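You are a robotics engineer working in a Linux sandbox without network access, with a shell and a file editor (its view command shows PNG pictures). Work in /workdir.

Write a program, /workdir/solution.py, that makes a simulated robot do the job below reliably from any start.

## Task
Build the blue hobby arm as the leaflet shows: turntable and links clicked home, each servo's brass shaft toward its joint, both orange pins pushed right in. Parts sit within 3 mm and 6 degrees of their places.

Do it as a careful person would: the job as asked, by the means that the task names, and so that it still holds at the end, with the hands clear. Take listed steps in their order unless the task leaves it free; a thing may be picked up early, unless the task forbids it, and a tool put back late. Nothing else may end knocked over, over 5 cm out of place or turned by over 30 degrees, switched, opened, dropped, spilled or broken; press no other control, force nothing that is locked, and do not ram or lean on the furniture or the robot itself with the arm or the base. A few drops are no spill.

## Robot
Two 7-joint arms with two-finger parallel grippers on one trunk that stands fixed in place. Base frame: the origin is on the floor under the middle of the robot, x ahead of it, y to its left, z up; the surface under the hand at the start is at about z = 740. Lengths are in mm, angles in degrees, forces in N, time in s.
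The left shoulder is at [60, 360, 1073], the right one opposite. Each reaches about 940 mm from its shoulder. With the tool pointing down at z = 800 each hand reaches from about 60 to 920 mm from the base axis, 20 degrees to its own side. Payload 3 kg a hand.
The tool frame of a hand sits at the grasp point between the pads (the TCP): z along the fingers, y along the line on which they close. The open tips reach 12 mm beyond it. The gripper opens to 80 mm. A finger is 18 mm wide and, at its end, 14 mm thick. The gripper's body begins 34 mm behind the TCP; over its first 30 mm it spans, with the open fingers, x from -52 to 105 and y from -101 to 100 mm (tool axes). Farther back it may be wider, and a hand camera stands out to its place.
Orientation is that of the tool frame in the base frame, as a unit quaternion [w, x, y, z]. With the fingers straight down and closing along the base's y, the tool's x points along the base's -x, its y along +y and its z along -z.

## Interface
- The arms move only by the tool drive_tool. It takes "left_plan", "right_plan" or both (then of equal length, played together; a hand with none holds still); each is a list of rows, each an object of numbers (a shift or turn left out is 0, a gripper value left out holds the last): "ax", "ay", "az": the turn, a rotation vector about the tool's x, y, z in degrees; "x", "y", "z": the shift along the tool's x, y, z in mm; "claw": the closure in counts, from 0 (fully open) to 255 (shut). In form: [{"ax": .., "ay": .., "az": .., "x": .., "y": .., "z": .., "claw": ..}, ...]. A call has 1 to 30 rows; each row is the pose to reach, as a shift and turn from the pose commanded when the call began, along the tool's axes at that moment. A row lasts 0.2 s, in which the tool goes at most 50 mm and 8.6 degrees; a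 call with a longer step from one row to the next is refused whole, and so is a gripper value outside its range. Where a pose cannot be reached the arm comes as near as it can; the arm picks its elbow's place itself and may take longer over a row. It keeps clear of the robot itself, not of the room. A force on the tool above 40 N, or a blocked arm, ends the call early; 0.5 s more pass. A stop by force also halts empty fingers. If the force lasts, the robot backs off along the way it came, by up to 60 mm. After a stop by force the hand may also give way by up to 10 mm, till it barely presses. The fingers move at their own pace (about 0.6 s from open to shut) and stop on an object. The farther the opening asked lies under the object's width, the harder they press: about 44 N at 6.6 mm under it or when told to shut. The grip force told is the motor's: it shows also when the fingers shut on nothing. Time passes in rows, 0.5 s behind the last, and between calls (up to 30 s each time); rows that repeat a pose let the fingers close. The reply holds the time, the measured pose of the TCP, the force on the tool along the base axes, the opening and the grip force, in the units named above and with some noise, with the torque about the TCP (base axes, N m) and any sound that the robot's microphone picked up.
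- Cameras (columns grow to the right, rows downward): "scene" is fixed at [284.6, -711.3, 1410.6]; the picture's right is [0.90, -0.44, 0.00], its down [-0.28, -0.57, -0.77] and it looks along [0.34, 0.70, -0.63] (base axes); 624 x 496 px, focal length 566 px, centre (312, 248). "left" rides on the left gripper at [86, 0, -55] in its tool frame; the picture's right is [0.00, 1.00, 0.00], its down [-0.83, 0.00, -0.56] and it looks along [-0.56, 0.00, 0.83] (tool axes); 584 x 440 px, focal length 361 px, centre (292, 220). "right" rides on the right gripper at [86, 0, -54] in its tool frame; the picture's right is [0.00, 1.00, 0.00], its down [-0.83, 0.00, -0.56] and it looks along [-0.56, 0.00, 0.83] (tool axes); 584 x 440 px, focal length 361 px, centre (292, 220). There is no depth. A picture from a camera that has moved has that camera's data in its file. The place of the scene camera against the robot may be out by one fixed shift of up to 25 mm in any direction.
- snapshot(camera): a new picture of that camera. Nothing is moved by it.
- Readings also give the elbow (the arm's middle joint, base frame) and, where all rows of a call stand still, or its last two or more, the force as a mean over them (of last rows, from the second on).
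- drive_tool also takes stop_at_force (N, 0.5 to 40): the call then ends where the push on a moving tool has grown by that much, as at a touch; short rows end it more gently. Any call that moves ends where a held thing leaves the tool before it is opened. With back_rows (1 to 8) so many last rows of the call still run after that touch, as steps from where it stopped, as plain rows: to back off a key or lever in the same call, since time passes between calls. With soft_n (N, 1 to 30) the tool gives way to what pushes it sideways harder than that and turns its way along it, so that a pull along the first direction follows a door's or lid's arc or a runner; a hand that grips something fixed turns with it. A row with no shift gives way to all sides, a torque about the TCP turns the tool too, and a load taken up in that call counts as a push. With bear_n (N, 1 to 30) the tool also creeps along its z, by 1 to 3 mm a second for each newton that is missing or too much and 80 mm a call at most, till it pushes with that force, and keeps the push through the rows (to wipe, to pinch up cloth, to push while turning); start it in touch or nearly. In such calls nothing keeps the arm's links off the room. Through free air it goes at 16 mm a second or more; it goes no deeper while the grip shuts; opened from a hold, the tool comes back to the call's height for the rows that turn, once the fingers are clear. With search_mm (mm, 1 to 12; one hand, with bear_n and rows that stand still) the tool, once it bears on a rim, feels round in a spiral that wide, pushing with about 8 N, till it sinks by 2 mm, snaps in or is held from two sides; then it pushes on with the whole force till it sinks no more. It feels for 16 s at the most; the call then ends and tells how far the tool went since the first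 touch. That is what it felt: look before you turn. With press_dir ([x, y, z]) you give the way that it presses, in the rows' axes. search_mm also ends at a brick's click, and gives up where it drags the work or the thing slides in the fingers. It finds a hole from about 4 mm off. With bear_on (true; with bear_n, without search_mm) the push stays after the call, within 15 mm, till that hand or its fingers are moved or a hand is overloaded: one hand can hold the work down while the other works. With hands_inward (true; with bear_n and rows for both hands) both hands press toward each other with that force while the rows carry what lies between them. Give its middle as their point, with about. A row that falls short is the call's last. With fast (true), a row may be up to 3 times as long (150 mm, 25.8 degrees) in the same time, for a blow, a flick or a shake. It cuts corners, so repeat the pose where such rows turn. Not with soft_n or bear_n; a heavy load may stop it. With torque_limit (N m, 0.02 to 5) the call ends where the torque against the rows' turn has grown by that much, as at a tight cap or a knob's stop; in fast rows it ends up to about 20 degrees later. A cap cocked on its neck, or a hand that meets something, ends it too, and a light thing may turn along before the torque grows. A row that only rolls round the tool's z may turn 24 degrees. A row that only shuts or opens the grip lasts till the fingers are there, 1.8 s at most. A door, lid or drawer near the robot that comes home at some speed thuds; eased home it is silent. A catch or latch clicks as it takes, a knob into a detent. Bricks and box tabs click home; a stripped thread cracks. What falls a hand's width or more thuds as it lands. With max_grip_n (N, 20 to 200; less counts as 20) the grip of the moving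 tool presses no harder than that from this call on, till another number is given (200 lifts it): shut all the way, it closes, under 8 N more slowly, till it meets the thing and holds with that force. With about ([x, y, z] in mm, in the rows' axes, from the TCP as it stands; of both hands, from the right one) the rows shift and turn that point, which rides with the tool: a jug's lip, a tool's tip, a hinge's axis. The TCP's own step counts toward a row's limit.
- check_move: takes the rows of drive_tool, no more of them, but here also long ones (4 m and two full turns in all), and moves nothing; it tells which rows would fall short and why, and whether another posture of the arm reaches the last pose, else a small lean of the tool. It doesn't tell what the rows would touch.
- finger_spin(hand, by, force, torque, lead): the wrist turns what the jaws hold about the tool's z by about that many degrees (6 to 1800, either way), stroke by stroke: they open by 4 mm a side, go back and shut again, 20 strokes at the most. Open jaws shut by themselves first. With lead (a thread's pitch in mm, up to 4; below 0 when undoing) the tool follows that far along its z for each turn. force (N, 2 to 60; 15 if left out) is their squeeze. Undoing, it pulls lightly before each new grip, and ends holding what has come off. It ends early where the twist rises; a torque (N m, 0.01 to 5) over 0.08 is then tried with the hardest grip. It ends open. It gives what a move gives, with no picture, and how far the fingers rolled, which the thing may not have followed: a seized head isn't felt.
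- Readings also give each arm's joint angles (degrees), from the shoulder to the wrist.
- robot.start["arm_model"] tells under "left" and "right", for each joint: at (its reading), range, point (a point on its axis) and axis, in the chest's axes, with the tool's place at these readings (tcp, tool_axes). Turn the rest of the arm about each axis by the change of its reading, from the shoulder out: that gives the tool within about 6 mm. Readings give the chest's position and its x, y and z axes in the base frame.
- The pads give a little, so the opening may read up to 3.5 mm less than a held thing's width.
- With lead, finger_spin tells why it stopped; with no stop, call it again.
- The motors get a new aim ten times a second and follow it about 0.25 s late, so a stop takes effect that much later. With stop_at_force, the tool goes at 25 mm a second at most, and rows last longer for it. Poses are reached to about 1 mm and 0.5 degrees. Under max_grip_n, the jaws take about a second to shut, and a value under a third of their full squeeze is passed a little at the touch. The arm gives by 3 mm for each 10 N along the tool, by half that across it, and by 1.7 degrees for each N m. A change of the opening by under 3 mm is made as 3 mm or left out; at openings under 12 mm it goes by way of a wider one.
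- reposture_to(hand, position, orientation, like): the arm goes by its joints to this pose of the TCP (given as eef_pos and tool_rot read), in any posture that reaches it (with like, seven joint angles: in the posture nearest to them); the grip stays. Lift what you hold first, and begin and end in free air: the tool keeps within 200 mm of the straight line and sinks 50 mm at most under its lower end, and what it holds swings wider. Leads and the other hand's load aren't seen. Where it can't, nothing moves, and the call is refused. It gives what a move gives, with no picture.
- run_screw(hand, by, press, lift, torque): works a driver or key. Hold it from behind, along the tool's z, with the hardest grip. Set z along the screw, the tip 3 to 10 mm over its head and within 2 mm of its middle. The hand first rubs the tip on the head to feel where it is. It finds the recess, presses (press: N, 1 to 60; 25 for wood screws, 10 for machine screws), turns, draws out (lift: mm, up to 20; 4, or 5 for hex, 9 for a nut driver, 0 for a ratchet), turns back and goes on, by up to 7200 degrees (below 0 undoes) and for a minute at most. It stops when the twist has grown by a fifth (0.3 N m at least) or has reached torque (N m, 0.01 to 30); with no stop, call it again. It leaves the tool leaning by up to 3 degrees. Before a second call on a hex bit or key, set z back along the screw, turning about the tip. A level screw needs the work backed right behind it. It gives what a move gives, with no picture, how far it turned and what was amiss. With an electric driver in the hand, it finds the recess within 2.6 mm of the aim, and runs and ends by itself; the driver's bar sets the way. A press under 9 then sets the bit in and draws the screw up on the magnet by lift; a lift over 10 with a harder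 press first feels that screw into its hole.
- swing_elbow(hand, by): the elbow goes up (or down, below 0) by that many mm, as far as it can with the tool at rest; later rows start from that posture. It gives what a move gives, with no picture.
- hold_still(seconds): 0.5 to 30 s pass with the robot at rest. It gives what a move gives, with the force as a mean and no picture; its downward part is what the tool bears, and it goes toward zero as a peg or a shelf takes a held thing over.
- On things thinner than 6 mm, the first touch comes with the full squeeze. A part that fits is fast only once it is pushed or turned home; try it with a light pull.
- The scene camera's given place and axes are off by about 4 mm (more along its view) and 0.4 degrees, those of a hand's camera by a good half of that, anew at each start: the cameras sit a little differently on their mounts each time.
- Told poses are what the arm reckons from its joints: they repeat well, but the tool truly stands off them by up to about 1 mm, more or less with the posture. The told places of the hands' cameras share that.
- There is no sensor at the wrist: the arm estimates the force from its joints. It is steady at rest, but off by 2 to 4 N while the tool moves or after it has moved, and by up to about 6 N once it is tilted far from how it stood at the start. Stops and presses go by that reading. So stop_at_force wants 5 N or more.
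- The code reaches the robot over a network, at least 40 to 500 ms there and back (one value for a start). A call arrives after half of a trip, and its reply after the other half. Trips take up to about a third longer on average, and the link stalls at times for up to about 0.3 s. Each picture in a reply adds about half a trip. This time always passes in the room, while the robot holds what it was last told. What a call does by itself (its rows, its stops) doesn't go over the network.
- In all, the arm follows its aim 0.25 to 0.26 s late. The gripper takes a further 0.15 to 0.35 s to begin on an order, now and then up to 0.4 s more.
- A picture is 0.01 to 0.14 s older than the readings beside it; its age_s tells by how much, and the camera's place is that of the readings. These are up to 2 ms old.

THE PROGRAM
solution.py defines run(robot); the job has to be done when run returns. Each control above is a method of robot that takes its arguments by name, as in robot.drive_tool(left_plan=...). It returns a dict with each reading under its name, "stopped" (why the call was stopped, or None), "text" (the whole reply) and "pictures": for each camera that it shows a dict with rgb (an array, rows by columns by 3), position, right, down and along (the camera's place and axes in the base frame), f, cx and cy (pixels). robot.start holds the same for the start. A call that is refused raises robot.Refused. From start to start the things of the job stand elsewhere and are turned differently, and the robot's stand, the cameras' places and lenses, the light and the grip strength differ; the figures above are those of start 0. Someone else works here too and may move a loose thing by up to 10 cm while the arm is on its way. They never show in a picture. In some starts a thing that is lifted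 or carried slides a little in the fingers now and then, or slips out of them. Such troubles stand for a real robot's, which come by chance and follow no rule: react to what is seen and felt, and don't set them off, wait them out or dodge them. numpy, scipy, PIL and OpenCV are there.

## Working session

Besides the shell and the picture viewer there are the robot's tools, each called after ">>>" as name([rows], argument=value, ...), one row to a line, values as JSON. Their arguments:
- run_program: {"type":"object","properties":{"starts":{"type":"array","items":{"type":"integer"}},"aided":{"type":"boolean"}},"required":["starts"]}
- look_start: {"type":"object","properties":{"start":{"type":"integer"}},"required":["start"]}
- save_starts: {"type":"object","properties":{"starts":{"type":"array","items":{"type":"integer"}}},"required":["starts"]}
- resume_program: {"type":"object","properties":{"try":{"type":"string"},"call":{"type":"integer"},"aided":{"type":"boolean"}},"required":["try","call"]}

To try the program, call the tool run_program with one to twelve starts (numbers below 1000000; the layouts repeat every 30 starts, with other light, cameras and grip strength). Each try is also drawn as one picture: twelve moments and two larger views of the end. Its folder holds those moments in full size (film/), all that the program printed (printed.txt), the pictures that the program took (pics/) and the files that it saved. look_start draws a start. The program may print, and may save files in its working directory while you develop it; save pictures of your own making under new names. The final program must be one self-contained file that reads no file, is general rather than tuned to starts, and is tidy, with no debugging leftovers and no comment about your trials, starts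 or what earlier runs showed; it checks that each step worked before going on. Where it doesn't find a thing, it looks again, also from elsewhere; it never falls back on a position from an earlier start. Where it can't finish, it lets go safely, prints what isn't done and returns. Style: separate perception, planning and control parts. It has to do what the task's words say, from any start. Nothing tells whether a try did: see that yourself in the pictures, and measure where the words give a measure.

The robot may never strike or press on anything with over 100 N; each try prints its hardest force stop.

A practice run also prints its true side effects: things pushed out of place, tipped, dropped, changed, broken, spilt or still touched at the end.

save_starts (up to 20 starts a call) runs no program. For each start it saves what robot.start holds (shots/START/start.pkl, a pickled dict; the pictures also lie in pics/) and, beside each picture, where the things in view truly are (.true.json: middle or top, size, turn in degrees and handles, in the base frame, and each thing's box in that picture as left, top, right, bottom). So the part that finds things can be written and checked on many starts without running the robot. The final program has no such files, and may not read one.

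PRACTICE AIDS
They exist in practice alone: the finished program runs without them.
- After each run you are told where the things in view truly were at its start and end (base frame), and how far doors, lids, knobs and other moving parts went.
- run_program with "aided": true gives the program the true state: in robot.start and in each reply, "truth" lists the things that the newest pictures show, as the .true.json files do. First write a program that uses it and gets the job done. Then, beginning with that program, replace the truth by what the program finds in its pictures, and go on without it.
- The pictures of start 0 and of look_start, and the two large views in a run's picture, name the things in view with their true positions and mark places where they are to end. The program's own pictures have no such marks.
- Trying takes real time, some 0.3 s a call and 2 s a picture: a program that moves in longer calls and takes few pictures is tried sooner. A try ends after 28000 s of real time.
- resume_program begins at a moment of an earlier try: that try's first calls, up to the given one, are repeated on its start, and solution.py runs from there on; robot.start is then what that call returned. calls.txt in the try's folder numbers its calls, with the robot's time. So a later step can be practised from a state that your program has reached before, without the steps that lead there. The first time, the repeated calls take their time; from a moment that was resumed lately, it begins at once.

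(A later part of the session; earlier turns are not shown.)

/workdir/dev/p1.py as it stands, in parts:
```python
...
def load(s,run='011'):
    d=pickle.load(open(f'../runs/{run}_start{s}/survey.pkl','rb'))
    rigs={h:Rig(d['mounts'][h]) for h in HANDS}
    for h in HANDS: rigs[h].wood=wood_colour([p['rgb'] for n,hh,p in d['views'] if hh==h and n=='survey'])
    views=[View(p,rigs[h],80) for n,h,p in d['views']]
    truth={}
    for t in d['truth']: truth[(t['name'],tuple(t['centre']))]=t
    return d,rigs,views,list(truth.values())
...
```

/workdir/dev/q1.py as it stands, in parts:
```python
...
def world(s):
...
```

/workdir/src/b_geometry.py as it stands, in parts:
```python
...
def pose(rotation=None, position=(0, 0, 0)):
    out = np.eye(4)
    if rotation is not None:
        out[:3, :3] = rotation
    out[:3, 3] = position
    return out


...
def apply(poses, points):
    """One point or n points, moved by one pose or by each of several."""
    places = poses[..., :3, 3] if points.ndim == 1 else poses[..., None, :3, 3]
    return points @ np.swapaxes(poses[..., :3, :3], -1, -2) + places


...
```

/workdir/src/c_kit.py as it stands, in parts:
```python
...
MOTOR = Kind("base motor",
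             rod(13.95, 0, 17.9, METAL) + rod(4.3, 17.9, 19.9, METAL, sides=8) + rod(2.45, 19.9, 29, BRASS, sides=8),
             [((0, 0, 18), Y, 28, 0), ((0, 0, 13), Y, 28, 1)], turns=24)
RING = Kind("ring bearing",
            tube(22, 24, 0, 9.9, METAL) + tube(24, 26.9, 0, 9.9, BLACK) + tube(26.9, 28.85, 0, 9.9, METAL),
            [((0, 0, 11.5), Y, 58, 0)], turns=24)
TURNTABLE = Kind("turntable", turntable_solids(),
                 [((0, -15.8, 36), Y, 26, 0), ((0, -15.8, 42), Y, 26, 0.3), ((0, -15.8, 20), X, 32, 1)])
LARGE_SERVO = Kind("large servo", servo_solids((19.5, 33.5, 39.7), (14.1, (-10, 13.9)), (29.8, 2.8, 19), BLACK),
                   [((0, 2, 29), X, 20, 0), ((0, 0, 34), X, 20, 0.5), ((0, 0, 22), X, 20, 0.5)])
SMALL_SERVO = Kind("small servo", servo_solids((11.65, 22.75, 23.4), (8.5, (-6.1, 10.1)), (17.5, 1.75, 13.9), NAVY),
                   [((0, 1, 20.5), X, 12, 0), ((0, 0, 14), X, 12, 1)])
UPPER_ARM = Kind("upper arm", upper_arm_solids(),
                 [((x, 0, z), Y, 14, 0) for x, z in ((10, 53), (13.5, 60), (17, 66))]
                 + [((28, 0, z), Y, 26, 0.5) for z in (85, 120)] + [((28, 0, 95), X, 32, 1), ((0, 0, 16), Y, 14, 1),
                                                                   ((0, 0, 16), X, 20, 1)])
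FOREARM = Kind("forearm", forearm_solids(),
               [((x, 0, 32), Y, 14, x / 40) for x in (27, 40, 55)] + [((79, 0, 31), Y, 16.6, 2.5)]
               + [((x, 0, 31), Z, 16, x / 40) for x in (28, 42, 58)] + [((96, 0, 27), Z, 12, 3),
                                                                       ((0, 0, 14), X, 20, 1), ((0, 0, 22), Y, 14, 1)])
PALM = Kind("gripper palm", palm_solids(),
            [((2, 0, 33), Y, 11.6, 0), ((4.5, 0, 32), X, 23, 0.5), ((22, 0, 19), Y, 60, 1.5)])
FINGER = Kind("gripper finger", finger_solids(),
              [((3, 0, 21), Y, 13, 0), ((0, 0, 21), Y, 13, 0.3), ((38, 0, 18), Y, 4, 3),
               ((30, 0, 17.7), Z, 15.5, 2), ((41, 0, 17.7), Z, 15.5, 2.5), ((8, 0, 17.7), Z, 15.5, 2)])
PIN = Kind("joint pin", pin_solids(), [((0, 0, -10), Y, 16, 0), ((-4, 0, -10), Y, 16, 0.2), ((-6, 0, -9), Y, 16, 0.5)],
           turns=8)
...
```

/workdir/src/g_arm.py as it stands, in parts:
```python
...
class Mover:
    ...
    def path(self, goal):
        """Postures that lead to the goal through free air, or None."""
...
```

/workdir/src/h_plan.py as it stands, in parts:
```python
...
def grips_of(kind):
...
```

```bash
cd /workdir; cat src/g_arm.py; cat dev/collect.py dev/q1.py dev/p1.py dev/p2.py dev/common.py; cat dev/o1.txt
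```

```text
# ============================================================== PLANNING

HANDS = ("left", "right")
SIDE = {"left": 1, "right": -1}
DOWNWARD = np.diag([-1.0, 1.0, -1.0])


def other(hand):
    return "left" if hand == "right" else "right"


class Arm:
    """The kinematics of one arm. Joint angles are in radians."""

    BALL_RADII = np.array([95, 85, 75, 75, 75, 70, 65, 65, 65, 62, 55, 55, 52], float)

    def __init__(self, start, hand):
        model, chest = start["arm_model"][hand], np.array(start["chest position"])
        self.home = np.radians(model["at"])
        self.low, self.high = np.radians(model["range"]).T
        self.high[5] = min(self.high[5], math.radians(140))
        self.points, self.axes = np.array(model["point"]) + chest, unit(model["axis"])
        self.tool = pose(Rotation.from_matrix(np.array(model["tool_axes"]).T).as_matrix(), model["tcp"] + chest)
        self.skews = np.cross(np.eye(3), self.axes[:, None])
        self.samples, self.sample_tools = self.sample_postures()
        self.index = cKDTree(self.features(self.sample_tools))

    def forward(self, joints):
        """The tool's poses, and a point and the axis of every joint."""
        turns = np.atleast_2d(joints) - self.home
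        count = len(turns)
        spin, place = np.broadcast_to(np.eye(3), (count, 3, 3)), np.zeros((count, 3))
        points, axes = np.empty((count, 7, 3)), np.empty((count, 7, 3))
        for i, skew in enumerate(self.skews):
            points[:, i], axes[:, i] = spin @ self.points[i] + place, spin @ self.axes[i]
            angle = turns[:, i, None, None]
            spin = spin @ (np.eye(3) + np.sin(angle) * skew + (1 - np.cos(angle)) * (skew @ skew))
            place = points[:, i] - spin @ self.points[i]
        moves = np.tile(np.eye(4), (count, 1, 1))
        moves[:, :3, :3], moves[:, :3, 3] = spin, place
        return moves @ self.tool, points, axes

    def balls(self, joints):
        """The centres of balls that cover the links up to the wrist."""
        tools, points, axes = self.forward(joints)
        shoulder, upper, elbow, wrist = points[:, 0], points[:, 2], points[:, 3], points[:, 5]
        centres = [shoulder - 170 * Z, shoulder]
        centres += [shoulder + share * (upper - shoulder) for share in (0.4, 0.8)]
        centres += [elbow + share * (wrist - elbow) for share in (0, 0.2, 0.4, 0.6, 0.8, 1)]
        centres += [wrist + side * axes[:, 5] for side in (-65, 65)]
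        return np.stack(centres + [(wrist + tools[:, :3, 3] - 207 * tools[:, :3, 2]) / 2], 1)

    def sample_postures(self):
        """Postures with the elbow up and the hand over the table, as seeds for solve."""
        reach = np.radians([[-95, -60, -75, 30, -150, -25, 0], [95, 85, 75, 165, 150, 130, 0]])
        joints = np.random.default_rng(0).uniform(*reach, (60000, 7))
        tools = self.forward(joints)[0]
        inside = ((tools[:, :3, 3] > (200, -700, TABLE - 40)) & (tools[:, :3, 3] < (1000, 700, TABLE + 520))).all(1)
        keep = inside & (tools[:, 2, 2] < 0.6)
        return joints[keep], tools[keep]

    @staticmethod
    def features(tools):
        return np.hstack([tools[:, :3, 3] / 250, tools[:, :3, 2]])

    def strain(self, joints):
        """How awkward postures are: near a limit, stretched out or with the elbow swung out."""
        share = (2 * joints - self.low - self.high) / (self.high - self.low)
        stretch = np.maximum(math.radians(60) - joints[..., 3], 0)
        return 1.5 * (share ** 8).sum(-1) + 0.3 * joints[..., 2] ** 2 + 0.08 * joints[..., 4] ** 2 + 3 * stretch ** 2

    def solve(self, goals, seeds, ease=True, margin=6):
        """Joint angles that reach the goals, and whether they do."""
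        joints = np.broadcast_to(seeds, (len(goals), 7)).copy()
        low, high = self.low + math.radians(margin), self.high - math.radians(margin)
        for rounds_left in range(26 if ease else 12, -1, -1):
            tools, points, axes = self.forward(joints)
            spin = Rotation.from_matrix(goals[:, :3, :3] @ np.swapaxes(tools[:, :3, :3], 1, 2)).as_rotvec()
            error = np.hstack([(goals[:, :3, 3] - tools[:, :3, 3]) / 300, spin])
            size = np.linalg.norm(error, axis=1)
            if not rounds_left:
                return joints, size < 0.003
            error *= np.minimum(1, 0.5 / (size + 1e-9))[:, None]
            rates = np.concatenate([np.cross(axes, tools[:, None, :3, 3] - points) / 300, axes], 2)
            pull = np.zeros_like(joints)
            if ease and rounds_left > 5:
                pull = -0.5 * ((2 * joints - low - high) / (high - low)) ** 7 - joints * (0, 0, 0.12, 0, 0.03, 0, 0)
            jacobian = np.swapaxes(rates, 1, 2)
            wanted = error[..., None] - jacobian @ pull[..., None]
            step = pull + (rates @ np.linalg.solve(jacobian @ rates + 3e-4 * np.eye(6), wanted))[..., 0]
            joints = np.clip(joints + step, low, high)

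    def postures(self, goals, near, count=2):
        """Several tries at each goal: joint angles (goals x tries x 7) and costs (inf: not reached)."""
        nearest = self.index.query(self.features(goals), count)[1]
        seeds, tools = self.samples[nearest], self.sample_tools[nearest]
        across = np.swapaxes(tools[..., :3, :2], -1, -2) @ goals[:, None, :3, :1]
        roll = np.arctan2(across[..., 1, 0], across[..., 0, 0]) * np.sign(self.axes[6] @ self.tool[:3, 2])
        middle = (self.low[6] + self.high[6]) / 2
        seeds[..., 6] = (roll - middle + np.pi) % (2 * np.pi) + middle - np.pi
        seeds = np.concatenate([seeds, np.tile(near, (len(goals), 1, 1))], 1)
        joints, reached = self.solve(np.repeat(goals, count + 1, 0), seeds.reshape(-1, 7))
        cost = np.where(reached, self.strain(joints) + 0.04 * np.abs(joints - near).sum(1), np.inf)
        return joints.reshape(len(goals), -1, 7), cost.reshape(len(goals), -1)


class Space:
    """All that a hand has to keep clear of: the table, shaped things, clutter and balls."""

    def __init__(self, bodies, clutter, balls=()):
        self.bodies, self.clutter, self.balls = bodies, clutter, balls

    def plus(self, *bodies):
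        return Space(self.bodies + list(bodies), self.clutter, self.balls)

    def gaps(self, frames, points, limit):
        """How far the points, carried by each of the frames, are from anything."""
        middle = (points.min(0) + points.max(0)) / 2
        reach = np.linalg.norm(points - middle, axis=1).max() + limit
        centres = apply(frames, middle[None])[:, 0]
        placed_points = apply(frames.astype(np.float32), points)
        gaps = np.minimum(np.minimum(placed_points[..., 2] - TABLE, self.clutter.gap(placed_points)), limit)
        for shape, where in self.bodies:
            local = apply(inverse(where), centres)
            near = np.linalg.norm(local - np.clip(local, shape.low, shape.high), axis=1) < reach
            if near.any():
                local = apply((inverse(where) @ frames[near]).astype(np.float32), points)
                gaps[near] = np.minimum(gaps[near], shape.gap(local, limit))
        for centre, radius in self.balls:
            near = np.linalg.norm(centres - centre, axis=1) < reach + radius
            gaps[near] = np.minimum(gaps[near], np.linalg.norm(placed_points[near] - centre, axis=2) - radius)
        return gaps

    def hand_room(self, tools, opening, enough=8):
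        """The spare room round a hand at each pose; below 0 it touches something."""
        points, needs = hand_points(round(opening))
        batches = np.array_split(tools, len(tools) // 150 + 1)
        return np.concatenate([(self.gaps(batch, points, enough + 8) - needs).min(1) for batch in batches])

    def part_room(self, poses, kind, enough=8):
        points = np.vstack([kind.skin[0][::3], kind.shape.creases[0][::3]]).astype(np.float32)
        return self.gaps(poses, points, enough).min(1)

    def arm_room(self, arm, joints):
        centres = arm.balls(joints)[:, 4:].reshape(-1, 3).astype(np.float32)
        gaps = self.gaps(np.eye(4)[None], centres, 110)[0].reshape(-1, len(Arm.BALL_RADII) - 4)
        return (gaps - Arm.BALL_RADII[4:]).min(1) - 10


class Mover:
    """Plans the moves of one arm, with its opening and its load, through a space."""

    def __init__(self, arm, space, joints, opening, load=None):
        self.arm, self.space, self.joints, self.opening, self.load = arm, space, joints, opening, load

    def room(self, tools, enough=14):
        room = self.space.hand_room(tools, self.opening, enough)
        if self.load:
            room = np.minimum(room, self.space.part_room(tools @ self.load.pose, self.load.kind, enough))
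        return room

    def postures(self, goals):
        """The best posture at each goal that keeps the arm clear, and its cost."""
        joints, costs = self.arm.postures(goals, self.joints)
        reached = np.isfinite(costs)
        if reached.any():
            costs[reached] += np.where(self.space.arm_room(self.arm, joints[reached]) < 0, np.inf, 0)
        best = np.arange(len(goals)), costs.argmin(1)
        return joints[best], costs[best]

    def is_free(self, start, end):
        """Whether the joints can turn straight from one posture to another. Close to its
        ends, the way needs no more room than they have."""
        length = np.abs(end - start) @ (700, 700, 550, 550, 330, 300, 130)
        shares = np.linspace(0, 1, int(length / 22) + 3)
        joints = start + (end - start) * shares[:, None]
        room = np.minimum(self.room(self.arm.forward(joints)[0]), self.space.arm_room(self.arm, joints) + 10)
        allowed = np.minimum(room[0] + 0.05 * length * shares, room[-1] + 0.05 * length * (1 - shares)) - 0.5
        return bool((room >= np.minimum(allowed, 12)).all())

    def by_ways(self, joints):
        """Postures near one with the hand raised or drawn back."""
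        tool = self.arm.forward(joints)[0][0]
        back = unit(self.arm.points[0] - tool[:3, 3]) * (1, 1, 0)
        offsets = [70 * Z, 150 * Z, 240 * Z + 60 * back, 100 * Z + 140 * back, 40 * Z - 80 * tool[:3, 2],
                   280 * Z + 200 * back]
        goals = np.array([shift(offset) @ tool for offset in offsets])
        found, reached = self.arm.solve(goals, joints, margin=2)
        return [*found[reached], np.concatenate([self.arm.home[:4], joints[4:]]),
                np.concatenate([self.arm.home[:6], joints[6:]])]

    def path(self, goal):
        """Postures that lead to the goal through free air, or None."""
        if self.is_free(self.joints, goal):
            return [goal]
        vias = np.array(self.by_ways(self.joints) + self.by_ways(goal) + [self.arm.home])
        clear = (self.room(self.arm.forward(vias)[0]) > 12) & (self.space.arm_room(self.arm, vias) > 2)
        nodes = np.vstack([self.joints, goal, vias[clear]])
        lengths = np.abs(nodes[:, None] - nodes) @ (2, 2, 1, 1.5, 0.5, 0.5, 0.3) + 0.5
        lengths[0, 1] = lengths[1, 0] = np.inf
        checked = set()
        while True:
            before = dijkstra(lengths, indices=0, return_predecessors=True)[1]
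            if before[1] < 0:
                return None
            route = [1]
            while route[0]:
                route.insert(0, before[route[0]])
            for a, b in zip(route, route[1:]):
                if (a, b) not in checked and not self.is_free(nodes[a], nodes[b]):
                    lengths[a, b] = lengths[b, a] = np.inf
                    break
                checked.add((a, b))
            else:
                return list(nodes[route[1:]])

    def stages(self, start, end):
        """The way between two postures, cut so that the tool goes nearly straight in each stage."""
        track = self.arm.forward(np.linspace(start, end, 17))[0][:, :3, 3]
        aside = np.linalg.norm(track - np.linspace(track[0], track[-1], 17), axis=1).max()
        if aside < 110 and track[:, 2].min() > min(track[0, 2], track[-1, 2]) - 30:
            return [end]
        middle = (start + end) / 2
        return self.stages(start, middle) + self.stages(middle, end)

import pickle
def look_pose(mount, eye, heading, dip):
    a, e = math.radians(heading), math.radians(dip)
    along = np.array([math.cos(a) * math.cos(e), math.sin(a) * math.cos(e), -math.sin(e)])
    right = np.array([-math.sin(a), math.cos(a), 0])
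    return pose(np.array([right, np.cross(along, right), along]).T, eye) @ inverse(mount)
class NoClutter:
    def gap(self, p): return np.full(p.shape[:-1], 999, np.float32)
SURVEY = {"right": [(340, -240, 0, 56), (540, -200, 0, 62), (520, -520, 90, 56), (740, -480, 90, 56), (770, -160, 135, 56), (700, -260, 180, 64), (600, -60, -90, 60)],
          "left": [(340, -40, 0, 56), (340, 240, -45, 56), (560, 120, 0, 62), (560, 400, -90, 56), (740, 300, -90, 56), (720, 60, 180, 64), (660, -60, 90, 60)]}
def run(robot):
    st = robot.start; last = [st]
    arms = {h: Arm(st, h) for h in HANDS}
    def tool(h):
        w, x, y, z = last[0][h + '_tool_rot']
        return pose(Rotation.from_quat([x, y, z, w]).as_matrix(), last[0][h + '_eef_pos'])
    mounts = {h: inverse(tool(h)) @ told_camera(st['pictures'][h]) for h in HANDS}
    truth = {t['name']: t for t in st['truth']}
    c = np.array(truth['finger stand']['centre']) + [55, 270, 5]
    bodies = [(Shape(box((c[0] + 190, 1200), 2000, (740, 1005), OTHER)), np.eye(4)), (Shape(box((0, 1200), 2000, (740, 875), OTHER)), np.eye(4))]
    def go(h, T):
        q = np.radians(last[0][h + '_joint angles']); o = other(h)
        qo = np.radians(last[0][o + '_joint angles'])
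        sp = Space(bodies + [(hand_shape(80), tool(o))], NoClutter(), list(zip(arms[o].balls(qo)[0], Arm.BALL_RADII)))
        m = Mover(arms[h], sp, q, 80)
        g, cost = m.postures(T[None])
        if not np.isfinite(cost[0]) or m.room(T[None])[0] < 5: return False
        path = m.path(g[0])
        if path is None: return False
        for b in path:
            for s in m.stages(q, b):
                P = arms[h].forward(s)[0][0]; x, y, z, w = Rotation.from_matrix(P[:3, :3]).as_quat().tolist()
                last[0] = robot.reposture_to(hand=h, position=P[:3, 3].tolist(), orientation=[w, x, y, z], like=np.degrees(s).tolist())
                if last[0]['stopped']: print(last[0]['stopped'])
            q = b
        return True
    out = []; seen = list(st['truth'])
    def snap(h, name):
        r = robot.snapshot(camera=h); out.append((name, h, r['pictures'][h])); seen.extend(r.get('truth') or [])
    park = {h: pose(DOWNWARD, (330, 580 * SIDE[h], 1130)) for h in HANDS}
    go('left', park['left'])
    for h in ('right', 'left'):
        for x, y, az, el in SURVEY[h]:
            if go(h, look_pose(mounts[h], (x, y, 1110), az, el)): snap(h, 'survey')
            else: print('skip', h, x, y)
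        for az, el, d in [(0, 56, 260), (60, 50, 280), (140, 65, 240), (-70, 56, 260)]:
            az *= -SIDE[h]; a, e = math.radians(az), math.radians(el)
            if go(h, look_pose(mounts[h], c - d * np.array([math.cos(a) * math.cos(e), math.sin(a) * math.cos(e), -math.sin(e)]), az, el)): snap(h, 'cal')
            else: print('skip cal', h, az)
        go(h, park[h])
    pickle.dump(dict(mounts=mounts, views=out, truth=seen, start=st), open('survey.pkl', 'wb'))
from p3 import *
def world(s):
    if os.path.exists(f'world{s}.pkl'):
        T,cl,st,mounts=pickle.load(open(f'world{s}.pkl','rb')); c=Clutter.__new__(Clutter); c.__dict__=cl
        return [Thing(KINDS[n],p) for n,p in T],c,st,mounts
    d,rigs,views,truth=load(s,'010' if s==2 else '011')
    things=[Thing(KINDS[n],p) for n,p in pickle.load(open(f'things{s}.pkl','rb'))]
    calibrate(things[0],views); c=things[0].centre[:2]
    if sum(t.kind is LEAFLET for t in things)<2: things.append(Thing(LEAFLET,pose(turn(Z,-90)[:3,:3],(*(c+(200,-675)),740))))
    cl=Clutter(views,[t.body for t in things],c-(420,720),c+(320,300))
    st={k:v for k,v in d['start'].items() if k!='pictures'}
    pickle.dump(([(t.kind.name,t.pose) for t in things],cl.__dict__,st,d['mounts']),open(f'world{s}.pkl','wb'))
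    return things,cl,st,d['mounts']
def tilt(T): return round(math.degrees(math.acos(np.clip(-T[2,2],-1,1))))
if __name__=='__main__':
  for s in map(int,sys.argv[1:]):
    things,cl,st,_=world(s); pl=Planner({h:Arm(st,h) for h in HANDS}); built={BASE:things[0]}; done=[]; line=f'{s}:'
    for step in STEPS:
        t0=time.time(); thing=[t for t in things if t.kind is step.kind and t not in done][0]
        seat=built[step.parent].pose@step.seat
        sp=Space([t.body for t in things if t is not thing],cl)
        picks=pl.picks(sp,thing); fits=pl.fittings(sp,step,seat,grips_of(step.kind)); D=direct_plans(picks,fits)
        line+=f' {step.kind.name[:2]}{step.kind.name[-2:]} '+(f'{D[0][0]:.1f}{D[0][1].hand[0]}{tilt(D[0][1].tool)}/{tilt(D[0][2].tool)}' if D else f'NONE({len(cheapest(picks))},{len(cheapest(fits))})')+(f' {time.time()-t0:.0f}s' if time.time()-t0>4 else '')
        thing.pose=seat; built[step.kind]=thing; done.append(thing)
    print(line,flush=True)
from common import *
load_src(globals())
def load(s,run='011'):
    d=pickle.load(open(f'../runs/{run}_start{s}/survey.pkl','rb'))
    rigs={h:Rig(d['mounts'][h]) for h in HANDS}
    for h in HANDS: rigs[h].wood=wood_colour([p['rgb'] for n,hh,p in d['views'] if hh==h and n=='survey'])
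    views=[View(p,rigs[h],80) for n,h,p in d['views']]
    truth={}
    for t in d['truth']: truth[(t['name'],tuple(t['centre']))]=t
    return d,rigs,views,list(truth.values())
def draw(view,things,sc=1,bodies=None):
    im=cv2.resize(view.rgb,None,fx=sc,fy=sc,interpolation=cv2.INTER_CUBIC)
    for t in things:
        p,_=view.lines(t.kind.shape,t.pose,[o.body for o in things if o is not t])
        for u,v in ((view.project(apply(t.pose,p))[0]+.5)*sc-.5): cv2.circle(im,(round(u),round(v)),0,(255,0,0) if t.kind is not PIN else (0,255,0),-1)
    return im
if __name__=='__main__':
  for s in map(int,sys.argv[1:]):
    d,rigs,views,truth=load(s)
    t0=time.time()
    P,C=candidates(BASE,[v for v,(n,_,_) in zip(views,d['views']) if n=='survey'],[],(300,-500),(950,400))
    print(s,'t',time.time()-t0,[(p[:3,3].round(),round(math.degrees(math.atan2(p[1,0],p[0,0]))),round(c,2)) for p,c in zip(P,C)])
    base=Thing(BASE,pose(turn(Z,-90)[:3,:3],P[0][:3,3])); t0=time.time()
    seen=calibrate(base,views)
    print(time.time()-t0,base.pose[:3,3],math.degrees(math.atan2(base.pose[1,0],base.pose[0,0])),np.array([x.support() for x in seen]))
    print('wob',np.array([x.wobble for x in seen]).std(0)*[1,1,1,57,57,57])
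    for h,r in rigs.items(): print(h,step_between(np.eye(4),inverse(r.told_mount)@r.mount,np.zeros(3))*[1,1,1,57.3,57.3,57.3],r.offset)
from p1 import *
for s in map(int,sys.argv[1:]):
    d,rigs,views,truth=load(s,'010' if s==2 else '011'); T0=time.time()
    f=Field(views,[BLUE],[],(300,-500,740),np.array([950,400,770]),2.5)
    base=Thing(BASE,pose(turn(Z,-90)[:3,:3],f.candidates(BASE,True)[0][:3,3])); seen=calibrate(base,views); ref=np.mean([x.support() for x in seen])
    things=[base]; line=f'{s} ref {ref:.2f}:'
    for kind in (LEAFLET,LEAFLET,TURNTABLE,LINK_STAND,FINGER_STAND,UPPER_ARM,FOREARM,PALM,FINGER,FINGER,LARGE_SERVO,SMALL_SERVO,RING,MOTOR,PIN,PIN):
        t0=time.time(); bodies=[t.body for t in things]
        c=base.centre[:2]; area=(c+(100,-950),c+(420,350)) if kind is LEAFLET else (c-(400,480),c+(300,290))
        m=locate(kind,views,bodies,*area,0.78*ref)
        if m is None: line+=f' [{kind.name} MISSING {time.time()-t0:.0f}s]'; continue
        t=Thing(kind,m.pose); things.append(t)
        tr=[np.array(x['centre']) for x in truth if x['name'].startswith(kind.name)]
        err=min([np.linalg.norm(t.centre-c) for c in tr]) if tr else 0
        line+=f' {kind.name[:2]}{kind.name[-2:]} {100*m.support:.0f}/{100*m.likeness:.0f}'+(f' ERR{err:.0f}' if err>2.6 else '')+(f' {time.time()-t0:.0f}s' if time.time()-t0>4 else '')+(f'{(t.pose[:2,3]-c).round()}' if kind is LEAFLET else '')
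    print(line,f'total {time.time()-T0:.0f}s',flush=True)
    pickle.dump([(t.kind.name,t.pose) for t in things],open(f'things{s}.pkl','wb'))
import sys, glob, pickle, os, time
sys.path.insert(0, '/workdir/dev')
from sheet import sheet, label
import numpy as np
np.set_printoptions(precision=2, suppress=True, linewidth=200)
def load_src(g, upto='z'):
    for f in sorted(glob.glob('/workdir/src/*.py')):
        if os.path.basename(f)[0] <= upto:
            exec(compile(open(f).read(), f, 'exec'), g)
0: baor 1.3l1/0 4s ring NONE(0,12) tule 0.6l0/0 lavo 0.6l0/0 uprm NONE(4,41) join NONE(0,38) form NONE(0,108) join 3.0r15/15 smvo NONE(0,4) grlm 2.1r30/45 grer NONE(10,43) grer NONE(29,65)
3: baor 1.3l0/0 4s ring NONE(0,14) tule 0.6l15/15 lavo 0.7l15/15 uprm NONE(2,43) join NONE(0,39) form NONE(0,114) join 1.9l0/0 smvo NONE(0,4) grlm 1.8r0/15 grer NONE(47,46) grer NONE(12,67)
6: baor 1.4r1/0 4s ring NONE(0,14) tule 0.7l0/0 lavo 0.5l0/0 uprm NONE(0,41) join 3.8r30/52 form 1.6r1/0 join 1.9l0/0 smvo NONE(0,4) grlm 1.7l15/0 grer NONE(0,46) grer NONE(12,67)
9: baor 1.4r0/0 4s ring NONE(0,14) tule 0.5l0/0 lavo 0.6l1/0 uprm 3.1r14/90 join 4.2r15/47 form NONE(0,104) join 2.0l0/0 smvo 1.1l0/0 grlm 1.1r0/15 grer NONE(2,45) grer NONE(4,65)
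12: baor 1.3l1/0 ring NONE(0,14) tule 0.6l0/0 lavo 0.6l0/0 uprm NONE(0,44) join 3.8r15/47 form NONE(0,100) join 1.9r0/0 smvo NONE(0,4) grlm NONE(0,61) grer NONE(38,40) grer NONE(0,61)
2: baor 1.4l0/0 ring NONE(0,14) tule NONE(3,63) lavo 0.7l0/0 uprm NONE(2,42) join 3.7r30/52 form NONE(0,105) join 1.9r0/0 smvo NONE(0,4) grlm 1.4r0/15 grer NONE(28,42) grer NONE(36,66)
```

View /workdir/start0/pics/000_scene.png

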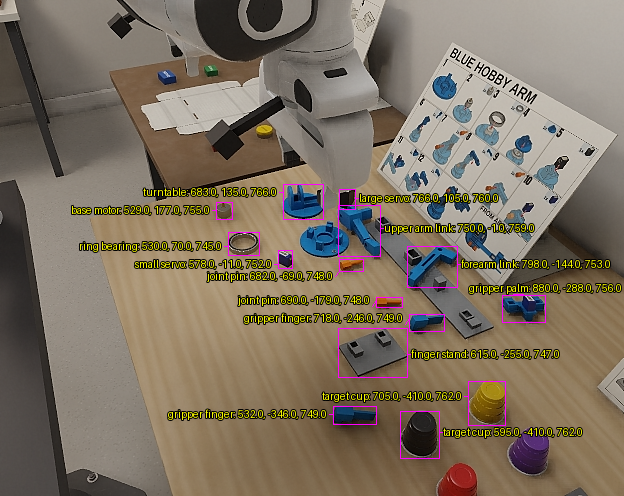

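```bash
cd /workdir; ls runs; ls runs/011_start0 runs/011_start0/*/ | head -70; cat dev/p3.py dev/sheet.py; python3 -c "
import json;d=json.load(open('shots/0/pics/000_scene.true.json')) if __import__('os').path.exists('shots/0/pics/000_scene.true.json') else None;print(d)" | head -c 5000
```

```text
003_start3
004_start0
005_start26
006_start25
007_start25
007_start27
007_start29
008_start0
008_start14
008_start22
008_start25
008_start27
008_start29
008_start3
008_start9
009_start25
010_start2
010_start29
011_start0
011_start12
011_start15
011_start19
011_start20
011_start25
011_start29
011_start3
011_start6
011_start9
runs/011_start0:
calls.txt
film
film.png
pics
printed.txt
solution.py
survey.pkl

runs/011_start0/film/:
00_0s.png
01_7s.png
02_19s.png
03_27s.png
04_43s.png
05_48s.png
06_60s.png
07_67s.png
08_82s.png
09_88s.png
10_102s.png
11_102s.png

runs/011_start0/pics/:
000_left.json
000_left.png
000_right.json
000_right.png
000_scene.json
000_scene.png
003_right.json
003_right.png
006_right.json
006_right.png
008_right.json
008_right.png
011_right.json
011_right.png
013_right.json
013_right.png
015_right.json
015_right.png
019_right.json
019_right.png
021_right.json
021_right.png
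024_right.json
024_right.png
026_right.json
026_right.png
030_right.json
030_right.png
037_left.json
037_left.png
039_left.json
039_left.png
042_left.json
042_left.png
044_left.json
044_left.png
047_left.json
047_left.png
049_left.json
049_left.png
053_left.json
053_left.png
056_left.json
056_left.png
058_left.json
058_left.png
from p1 import *
KINDS={k.name:k for k in globals().values() if isinstance(k,Kind)}
def ready(s):
    d,rigs,views,truth=load(s)
    things=[Thing(KINDS[n],p) for n,p in pickle.load(open(f'things{s}.pkl','rb'))]
    calibrate(things[0],views); return d,views,things,truth
if __name__=='__main__':
    ims=[]
    for s,ks in ((3,(1,3,13)),(6,(1,3,4)),(20,(1,3,4))):
        d,views,things,truth=ready(s)
        ims+=[draw(views[k],things[1:2])[::-1,::-1] for k in ks]
    sheet(ims,3,'../m.png')
import pickle, sys, numpy as np, cv2
from PIL import Image
def sheet(ims, cols, path):
    h = max(i.shape[0] for i in ims); w = max(i.shape[1] for i in ims)
    rows = (len(ims) + cols - 1) // cols
    out = np.zeros((rows * h, cols * w, 3), np.uint8)
    for k, im in enumerate(ims):
        out[k // cols * h:k // cols * h + im.shape[0], k % cols * w:k % cols * w + im.shape[1]] = im
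    Image.fromarray(out).save(path)
def label(im, t):
    im = np.ascontiguousarray(im); cv2.putText(im, str(t), (4, 16), 0, 0.55, (0, 0, 0), 3); cv2.putText(im, str(t), (4, 16), 0, 0.55, (255, 255, 0), 1); return im
if __name__ == '__main__':
    views = pickle.load(open(sys.argv[1] + '/views.pkl', 'rb'))[0]
    pre = sys.argv[2].split(','); half = int(sys.argv[3]); cols = int(sys.argv[4]) if len(sys.argv) > 4 else 4
    ims = []
    for k, v in enumerate(views):
        if any(v['name'].startswith(p) for p in pre):
            im = v['rgb'][max(0, 220 - half):220 + half, max(0, 292 - half):292 + half][::-1, ::-1]
            sc = (1900 // cols) / im.shape[1]
            im = (255 * (im / 255.) ** 0.75).astype(np.uint8)
            ims.append(label(cv2.resize(im, None, fx=sc, fy=sc, interpolation=cv2.INTER_CUBIC), f"{k} {v['name']}"))
    sheet(ims, cols, sys.argv[5] if len(sys.argv) > 5 else '/workdir/m.png')
{'time_s': 0.0, 'things': [{'name': 'base motor', 'centre': [529.0, 177.0, 755.0], 'size': [28.0, 28.0, 30.0], 'yaw': 86.0, 'tilt': 0, 'foot_top_z': [740.0, 770.0], 'box': [216, 202, 232, 219]}, {'name': 'ring bearing', 'centre': [530.0, 70.0, 745.0], 'size': [58.0, 58.0, 10.0], 'yaw': 128.0, 'tilt': 0, 'foot_top_z': [740.0, 750.0], 'box': [228, 232, 259, 255]}, {'name': 'large servo', 'centre': [766.0, 105.0, 760.0], 'size': [20.0, 34.0, 40.0], 'yaw': 129.0, 'tilt': 0, 'foot_top_z': [740.0, 780.0], 'box': [339, 189, 355, 209]}, {'name': 'small servo', 'centre': [578.0, -11.0, 752.0], 'size': [12.0, 23.0, 24.0], 'yaw': 29.0, 'tilt': 0, 'foot_top_z': [740.0, 764.0], 'box': [278, 250, 292, 268]}, {'name': 'gripper palm', 'centre': [880.0, -288.0, 756.0], 'size': [44.0, 60.0, 37.0], 'yaw': 68.0, 'tilt': 15, 'foot_top_z': [732.0, 779.0], 'box': [502, 295, 545, 322]},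 {'name': 'gripper finger', 'centre': [718.0, -246.0, 749.0], 'size': [55.0, 13.0, 26.0], 'yaw': -8.0, 'tilt': 12, 'foot_top_z': [731.0, 767.0], 'box': [409, 314, 444, 331]}, {'name': 'gripper finger', 'centre': [532.0, -346.0, 749.0], 'size': [55.0, 13.0, 26.0], 'yaw': -23.0, 'tilt': 12, 'foot_top_z': [731.0, 767.0], 'box': [333, 406, 376, 424]}, {'name': 'joint pin', 'centre': [690.0, -179.0, 748.0], 'size': [16.0, 16.0, 41.0], 'yaw': -117.0, 'tilt': 90, 'foot_top_z': [740.0, 756.0], 'box': [376, 297, 402, 307]}, {'name': 'joint pin', 'centre': [682.0, -69.0, 748.0], 'size': [16.0, 16.0, 41.0], 'yaw': -94.0, 'tilt': 90, 'foot_top_z': [740.0, 756.0], 'box': [339, 259, 363, 271]}, {'name': 'turntable', 'centre': [683.0, 135.0, 766.0], 'size': [84.0, 84.0, 52.0], 'yaw': -100.0, 'tilt': 0, 'foot_top_z': [740.0, 792.0], 'box': [283, 184, 323, 219]}, {'name': 'upper arm link', 'centre': [750.0, -1.0, 759.0], 'size': [54.0, 56.0, 134.0], 'yaw': 88.0, 'tilt': 104, 'foot_top_z': [716.0, 802.0], 'box': [338, 205, 380, 256]}, {'name': 'forearm link', 'centre': [798.0, -144.0, 753.0], 'size': [115.0, 17.0, 39.0], 'yaw': -155.0, 'tilt': 89, 'foot_top_z': [742.0, 763.0], 'box': [407, 246, 457, 287]}, {'name': 'finger stand', 'centre': [615.0, -255.0, 747.0], 'size': [62.0, 84.0, 15.0], 'yaw': -90.0, 'tilt': 0, 'foot_top_z': [740.0, 755.0], 'box': [338, 328, 407, 377]}, {'name': 'target cup', 'centre': [595.0, -410.0, 762.0], 'size': [50.0, 50.0, 45.0], 'yaw': 90.0, 'tilt': 180, 'foot_top_z': [740.0, 785.0], 'box': [400, 411, 439, 458]}, {'name': 'screw pack', 'centre': [605.0, 445.0, 748.0], 'size': [46.0, 30.0, 17.0], 'yaw': -98.0, 'tilt': 0, 'foot_top_z': [740.0, 757.0]}, {'name': 'target cup', 'centre': [705.0, -410.0, 762.0], 'size': [50.0, 50.0, 45.0], 'yaw': 90.0, 'tilt': 180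, 'foot_top_z': [740.0, 785.0], 'box': [468, 381, 505, 425]}]}
```

```bash
cd /workdir/dev; export OMP_NUM_THREADS=1 OPENBLAS_NUM_THREADS=1; cat > q2.py <<'E'
from q1 import *
for k in (MOTOR,RING,TURNTABLE,LARGE_SERVO,SMALL_SERVO,UPPER_ARM,FOREARM,PALM,FINGER,PIN):
    g=grips_of(k); print(k.name,len(g.costs))
for s in (0,3,6,12):
    things,cl,st,_=world(s)
    print(s,[(t.kind.name[:7],t.pose[2,:3].round(2).tolist(),round(float(apply(t.pose,t.kind.shape.corners)[:,2].min()-740),1)) for t in things[1:] if not t.kind.upright])
g=grips_of(SMALL_SERVO); print([(T[:3,3].round(1).tolist(),T[:3,2].round(2).tolist()) for T in g.tools])
E
python3 q2.py
```

```text
base motor 48
ring bearing 24
turntable 69
large servo 124
small servo 96
upper arm 128
forearm 173
gripper palm 82
gripper finger 182
joint pin 62
0 [('turntab', [-0.0, 0.0, 1.0], 0.4), ('upper a', [0.97, 0.0, -0.25], 1.1), ('forearm', [0.03, 1.0, 0.01], 3.3), ('gripper', [-0.26, 0.0, 0.97], -0.4), ('gripper', [-0.21, -0.01, 0.98], 0.2), ('gripper', [-0.21, -0.0, 0.98], 0.3), ('large s', [-0.0, -0.0, 1.0], 0.1), ('small s', [-0.0, 0.0, 1.0], 0.6), ('ring be', [0.0, -0.0, -1.0], -0.1), ('base mo', [-0.01, -0.01, 1.0], 0.6), ('joint p', [-0.0, -1.0, -0.0], -0.3), ('joint p', [0.01, -1.0, 0.0], -0.4)]
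3 [('turntab', [-0.0, 0.0, 1.0], 0.2), ('upper a', [0.97, -0.0, -0.25], 1.0), ('forearm', [0.02, 1.0, 0.0], -0.0), ('gripper', [-0.26, 0.0, 0.96], 0.2), ('gripper', [-0.21, 0.0, 0.98], 0.7), ('gripper', [-0.21, -0.0, 0.98], 0.7), ('large s', [0.01, -0.0, 1.0], 0.2), ('small s', [-0.01, 0.01, -1.0], 0.6), ('ring be', [0.0, 0.0, -1.0], 0.1), ('base mo', [0.0, 0.01, 1.0], 0.6), ('joint p', [0.0, -1.0, -0.0], -0.2), ('joint p', [-0.0, -1.0, -0.0], -0.1)]
6 [('turntab', [0.0, 0.0, 1.0], 0.2), ('upper a', [0.97, -0.0, -0.25], 1.0), ('forearm', [0.0, 0.01, 1.0], 5.1), ('gripper', [-0.26, -0.0, 0.97], 0.0), ('gripper', [-0.21, 0.01, 0.98], 0.5), ('gripper', [-0.32, 0.01, 0.95], 0.7), ('large s', [-0.01, 0.0, 1.0], 0.3), ('small s', [-0.01, 0.01, -1.0], 0.6), ('ring be', [-0.0, 0.0, -1.0], 0.0), ('base mo', [-0.01, 0.0, 1.0], 0.7), ('joint p', [-0.0, -1.0, 0.0], -0.1), ('joint p', [-0.0, -1.0, -0.01], 0.0)]
12 [('turntab', [-0.0, 0.01, 1.0], 0.0), ('upper a', [0.01, 1.0, 0.08], -0.3), ('forearm', [0.04, 1.0, 0.02], 2.9), ('gripper', [-0.26, 0.0, 0.97], 0.1), ('gripper', [-0.21, -0.0, 0.98], 0.6), ('gripper', [-0.21, 0.01, 0.98], 1.3), ('large s', [-0.0, -0.01, 1.0], 0.2), ('small s', [-0.0, 0.01, -1.0], 0.8), ('ring be', [0.0, 0.0, -1.0], -0.4), ('base mo', [-0.01, -0.01, 1.0], 0.1), ('joint p', [-0.0, -1.0, 0.0], -0.2), ('joint p', [0.0, -1.0, -0.0], -0.2)]
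[([0.0, 1.0, 23.1], [0.0, 0.0, -1.0]), ([0.0, 0.3, 23.0], [0.0, 0.26, -0.97]), ([0.0, -0.3, 22.8], [0.0, 0.5, -0.87]), ([0.0, -0.8, 22.3], [0.0, 0.71, -0.71]), ([0.0, -1.3, 21.8], [0.0, 0.87, -0.5]), ([0.0, -1.5, 21.2], [0.0, 0.97, -0.26]), ([0.0, -1.6, 20.5], [0.0, 1.0, -0.0]), ([0.0, -1.5, 19.8], [0.0, 0.97, 0.26]), ([0.0, -1.3, 19.2], [0.0, 0.87, 0.5]), ([0.0, -0.8, 18.7], [0.0, 0.71, 0.71]), ([0.0, -0.3, 18.2], [0.0, 0.5, 0.87]), ([0.0, 0.3, 18.0], [0.0, 0.26, 0.97]), ([0.0, 1.0, 17.9], [0.0, 0.0, 1.0]), ([0.0, 1.7, 18.0], [0.0, -0.26, 0.97]), ([0.0, 2.3, 18.2], [0.0, -0.5, 0.87]), ([0.0, 2.8, 18.7], [0.0, -0.71, 0.71]), ([0.0, 3.3, 19.2], [0.0, -0.87, 0.5]), ([0.0, 3.5, 19.8], [0.0, -0.97, 0.26]), ([0.0, 3.6, 20.5], [0.0, -1.0, 0.0]), ([0.0, 3.5, 21.2], [0.0, -0.97, -0.26]), ([0.0, 3.3, 21.8], [0.0, -0.87, -0.5]), ([0.0, 2.8, 22.3], [0.0, -0.71, -0.71]), ([0.0, 2.3, 22.8], [0.0, -0.5, -0.87]), ([0.0, 1.7, 23.0], [0.0, -0.26, -0.97]), ([0.0, 1.0, 23.1], [0.0, 0.0, -1.0]), ([0.0, 1.7, 23.0], [0.0, -0.26, -0.97]), ([0.0, 2.3, 22.8], [0.0, -0.5, -0.87]), ([0.0, 2.8, 22.3], [0.0, -0.71, -0.71]), ([0.0, 3.3, 21.8], [0.0, -0.87, -0.5]), ([0.0, 3.5, 21.2], [0.0, -0.97, -0.26]), ([0.0, 3.6, 20.5], [0.0, -1.0, -0.0]), ([0.0, 3.5, 19.8], [0.0, -0.97, 0.26]), ([0.0, 3.3, 19.2], [0.0, -0.87, 0.5]), ([0.0, 2.8, 18.7], [0.0, -0.71, 0.71]), ([0.0, 2.3, 18.2], [0.0, -0.5, 0.87]), ([0.0, 1.7, 18.0], [0.0, -0.26, 0.97]), ([0.0, 1.0, 17.9], [0.0, -0.0, 1.0]), ([0.0, 0.3, 18.0], [0.0, 0.26, 0.97]), ([0.0, -0.3, 18.2], [0.0, 0.5, 0.87]), ([0.0, -0.8, 18.7], [0.0, 0.71, 0.71]), ([0.0, -1.3, 19.2], [0.0, 0.87, 0.5]), ([0.0, -1.5, 19.8], [0.0, 0.97, 0.26]), ([0.0, -1.6, 20.5], [0.0, 1.0, 0.0]), ([0.0, -1.5, 21.2], [0.0, 0.97, -0.26]), ([0.0, -1.3, 21.8], [0.0, 0.87, -0.5]), ([0.0, -0.8, 22.3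], [0.0, 0.71, -0.71]), ([0.0, -0.3, 22.8], [0.0, 0.5, -0.87]), ([0.0, 0.3, 23.0], [0.0, 0.26, -0.97]), ([0.0, 0.0, 16.6], [0.0, 0.0, -1.0]), ([0.0, -0.7, 16.5], [0.0, 0.26, -0.97]), ([0.0, -1.3, 16.3], [0.0, 0.5, -0.87]), ([0.0, -1.8, 15.8], [0.0, 0.71, -0.71]), ([0.0, -2.3, 15.3], [0.0, 0.87, -0.5]), ([0.0, -2.5, 14.7], [0.0, 0.97, -0.26]), ([0.0, -2.6, 14.0], [0.0, 1.0, -0.0]), ([0.0, -2.5, 13.3], [0.0, 0.97, 0.26]), ([0.0, -2.3, 12.7], [0.0, 0.87, 0.5]), ([0.0, -1.8, 12.2], [0.0, 0.71, 0.71]), ([0.0, -1.3, 11.7], [0.0, 0.5, 0.87]), ([0.0, -0.7, 11.5], [0.0, 0.26, 0.97]), ([0.0, -0.0, 11.4], [0.0, 0.0, 1.0]), ([0.0, 0.7, 11.5], [0.0, -0.26, 0.97]), ([0.0, 1.3, 11.7], [0.0, -0.5, 0.87]), ([0.0, 1.8, 12.2], [0.0, -0.71, 0.71]), ([0.0, 2.3, 12.7], [0.0, -0.87, 0.5]), ([0.0, 2.5, 13.3], [0.0, -0.97, 0.26]), ([0.0, 2.6, 14.0], [0.0, -1.0, 0.0]), ([0.0, 2.5, 14.7], [0.0, -0.97, -0.26]), ([0.0, 2.3, 15.3], [0.0, -0.87, -0.5]), ([0.0, 1.8, 15.8], [0.0, -0.71, -0.71]), ([0.0, 1.3, 16.3], [0.0, -0.5, -0.87]), ([0.0, 0.7, 16.5], [0.0, -0.26, -0.97]), ([0.0, 0.0, 16.6], [0.0, 0.0, -1.0]), ([0.0, 0.7, 16.5], [0.0, -0.26, -0.97]), ([0.0, 1.3, 16.3], [0.0, -0.5, -0.87]), ([0.0, 1.8, 15.8], [0.0, -0.71, -0.71]), ([0.0, 2.3, 15.3], [0.0, -0.87, -0.5]), ([0.0, 2.5, 14.7], [0.0, -0.97, -0.26]), ([0.0, 2.6, 14.0], [0.0, -1.0, -0.0]), ([0.0, 2.5, 13.3], [0.0, -0.97, 0.26]), ([0.0, 2.3, 12.7], [0.0, -0.87, 0.5]), ([0.0, 1.8, 12.2], [0.0, -0.71, 0.71]), ([0.0, 1.3, 11.7], [0.0, -0.5, 0.87]), ([0.0, 0.7, 11.5], [0.0, -0.26, 0.97]), ([0.0, 0.0, 11.4], [0.0, -0.0, 1.0]), ([0.0, -0.7, 11.5], [0.0, 0.26, 0.97]), ([0.0, -1.3, 11.7], [0.0, 0.5, 0.87]), ([0.0, -1.8, 12.2], [0.0, 0.71, 0.71]), ([0.0, -2.3, 12.7], [0.0, 0.87, 0.5]), ([0.0, -2.5, 13.3], [0.0, 0.97, 0.26]), ([0.0, -2.6, 14.0], [0.0, 1.0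, 0.0]), ([0.0, -2.5, 14.7], [0.0, 0.97, -0.26]), ([0.0, -2.3, 15.3], [0.0, 0.87, -0.5]), ([0.0, -1.8, 15.8], [0.0, 0.71, -0.71]), ([0.0, -1.3, 16.3], [0.0, 0.5, -0.87]), ([0.0, -0.7, 16.5], [0.0, 0.26, -0.97])]
```

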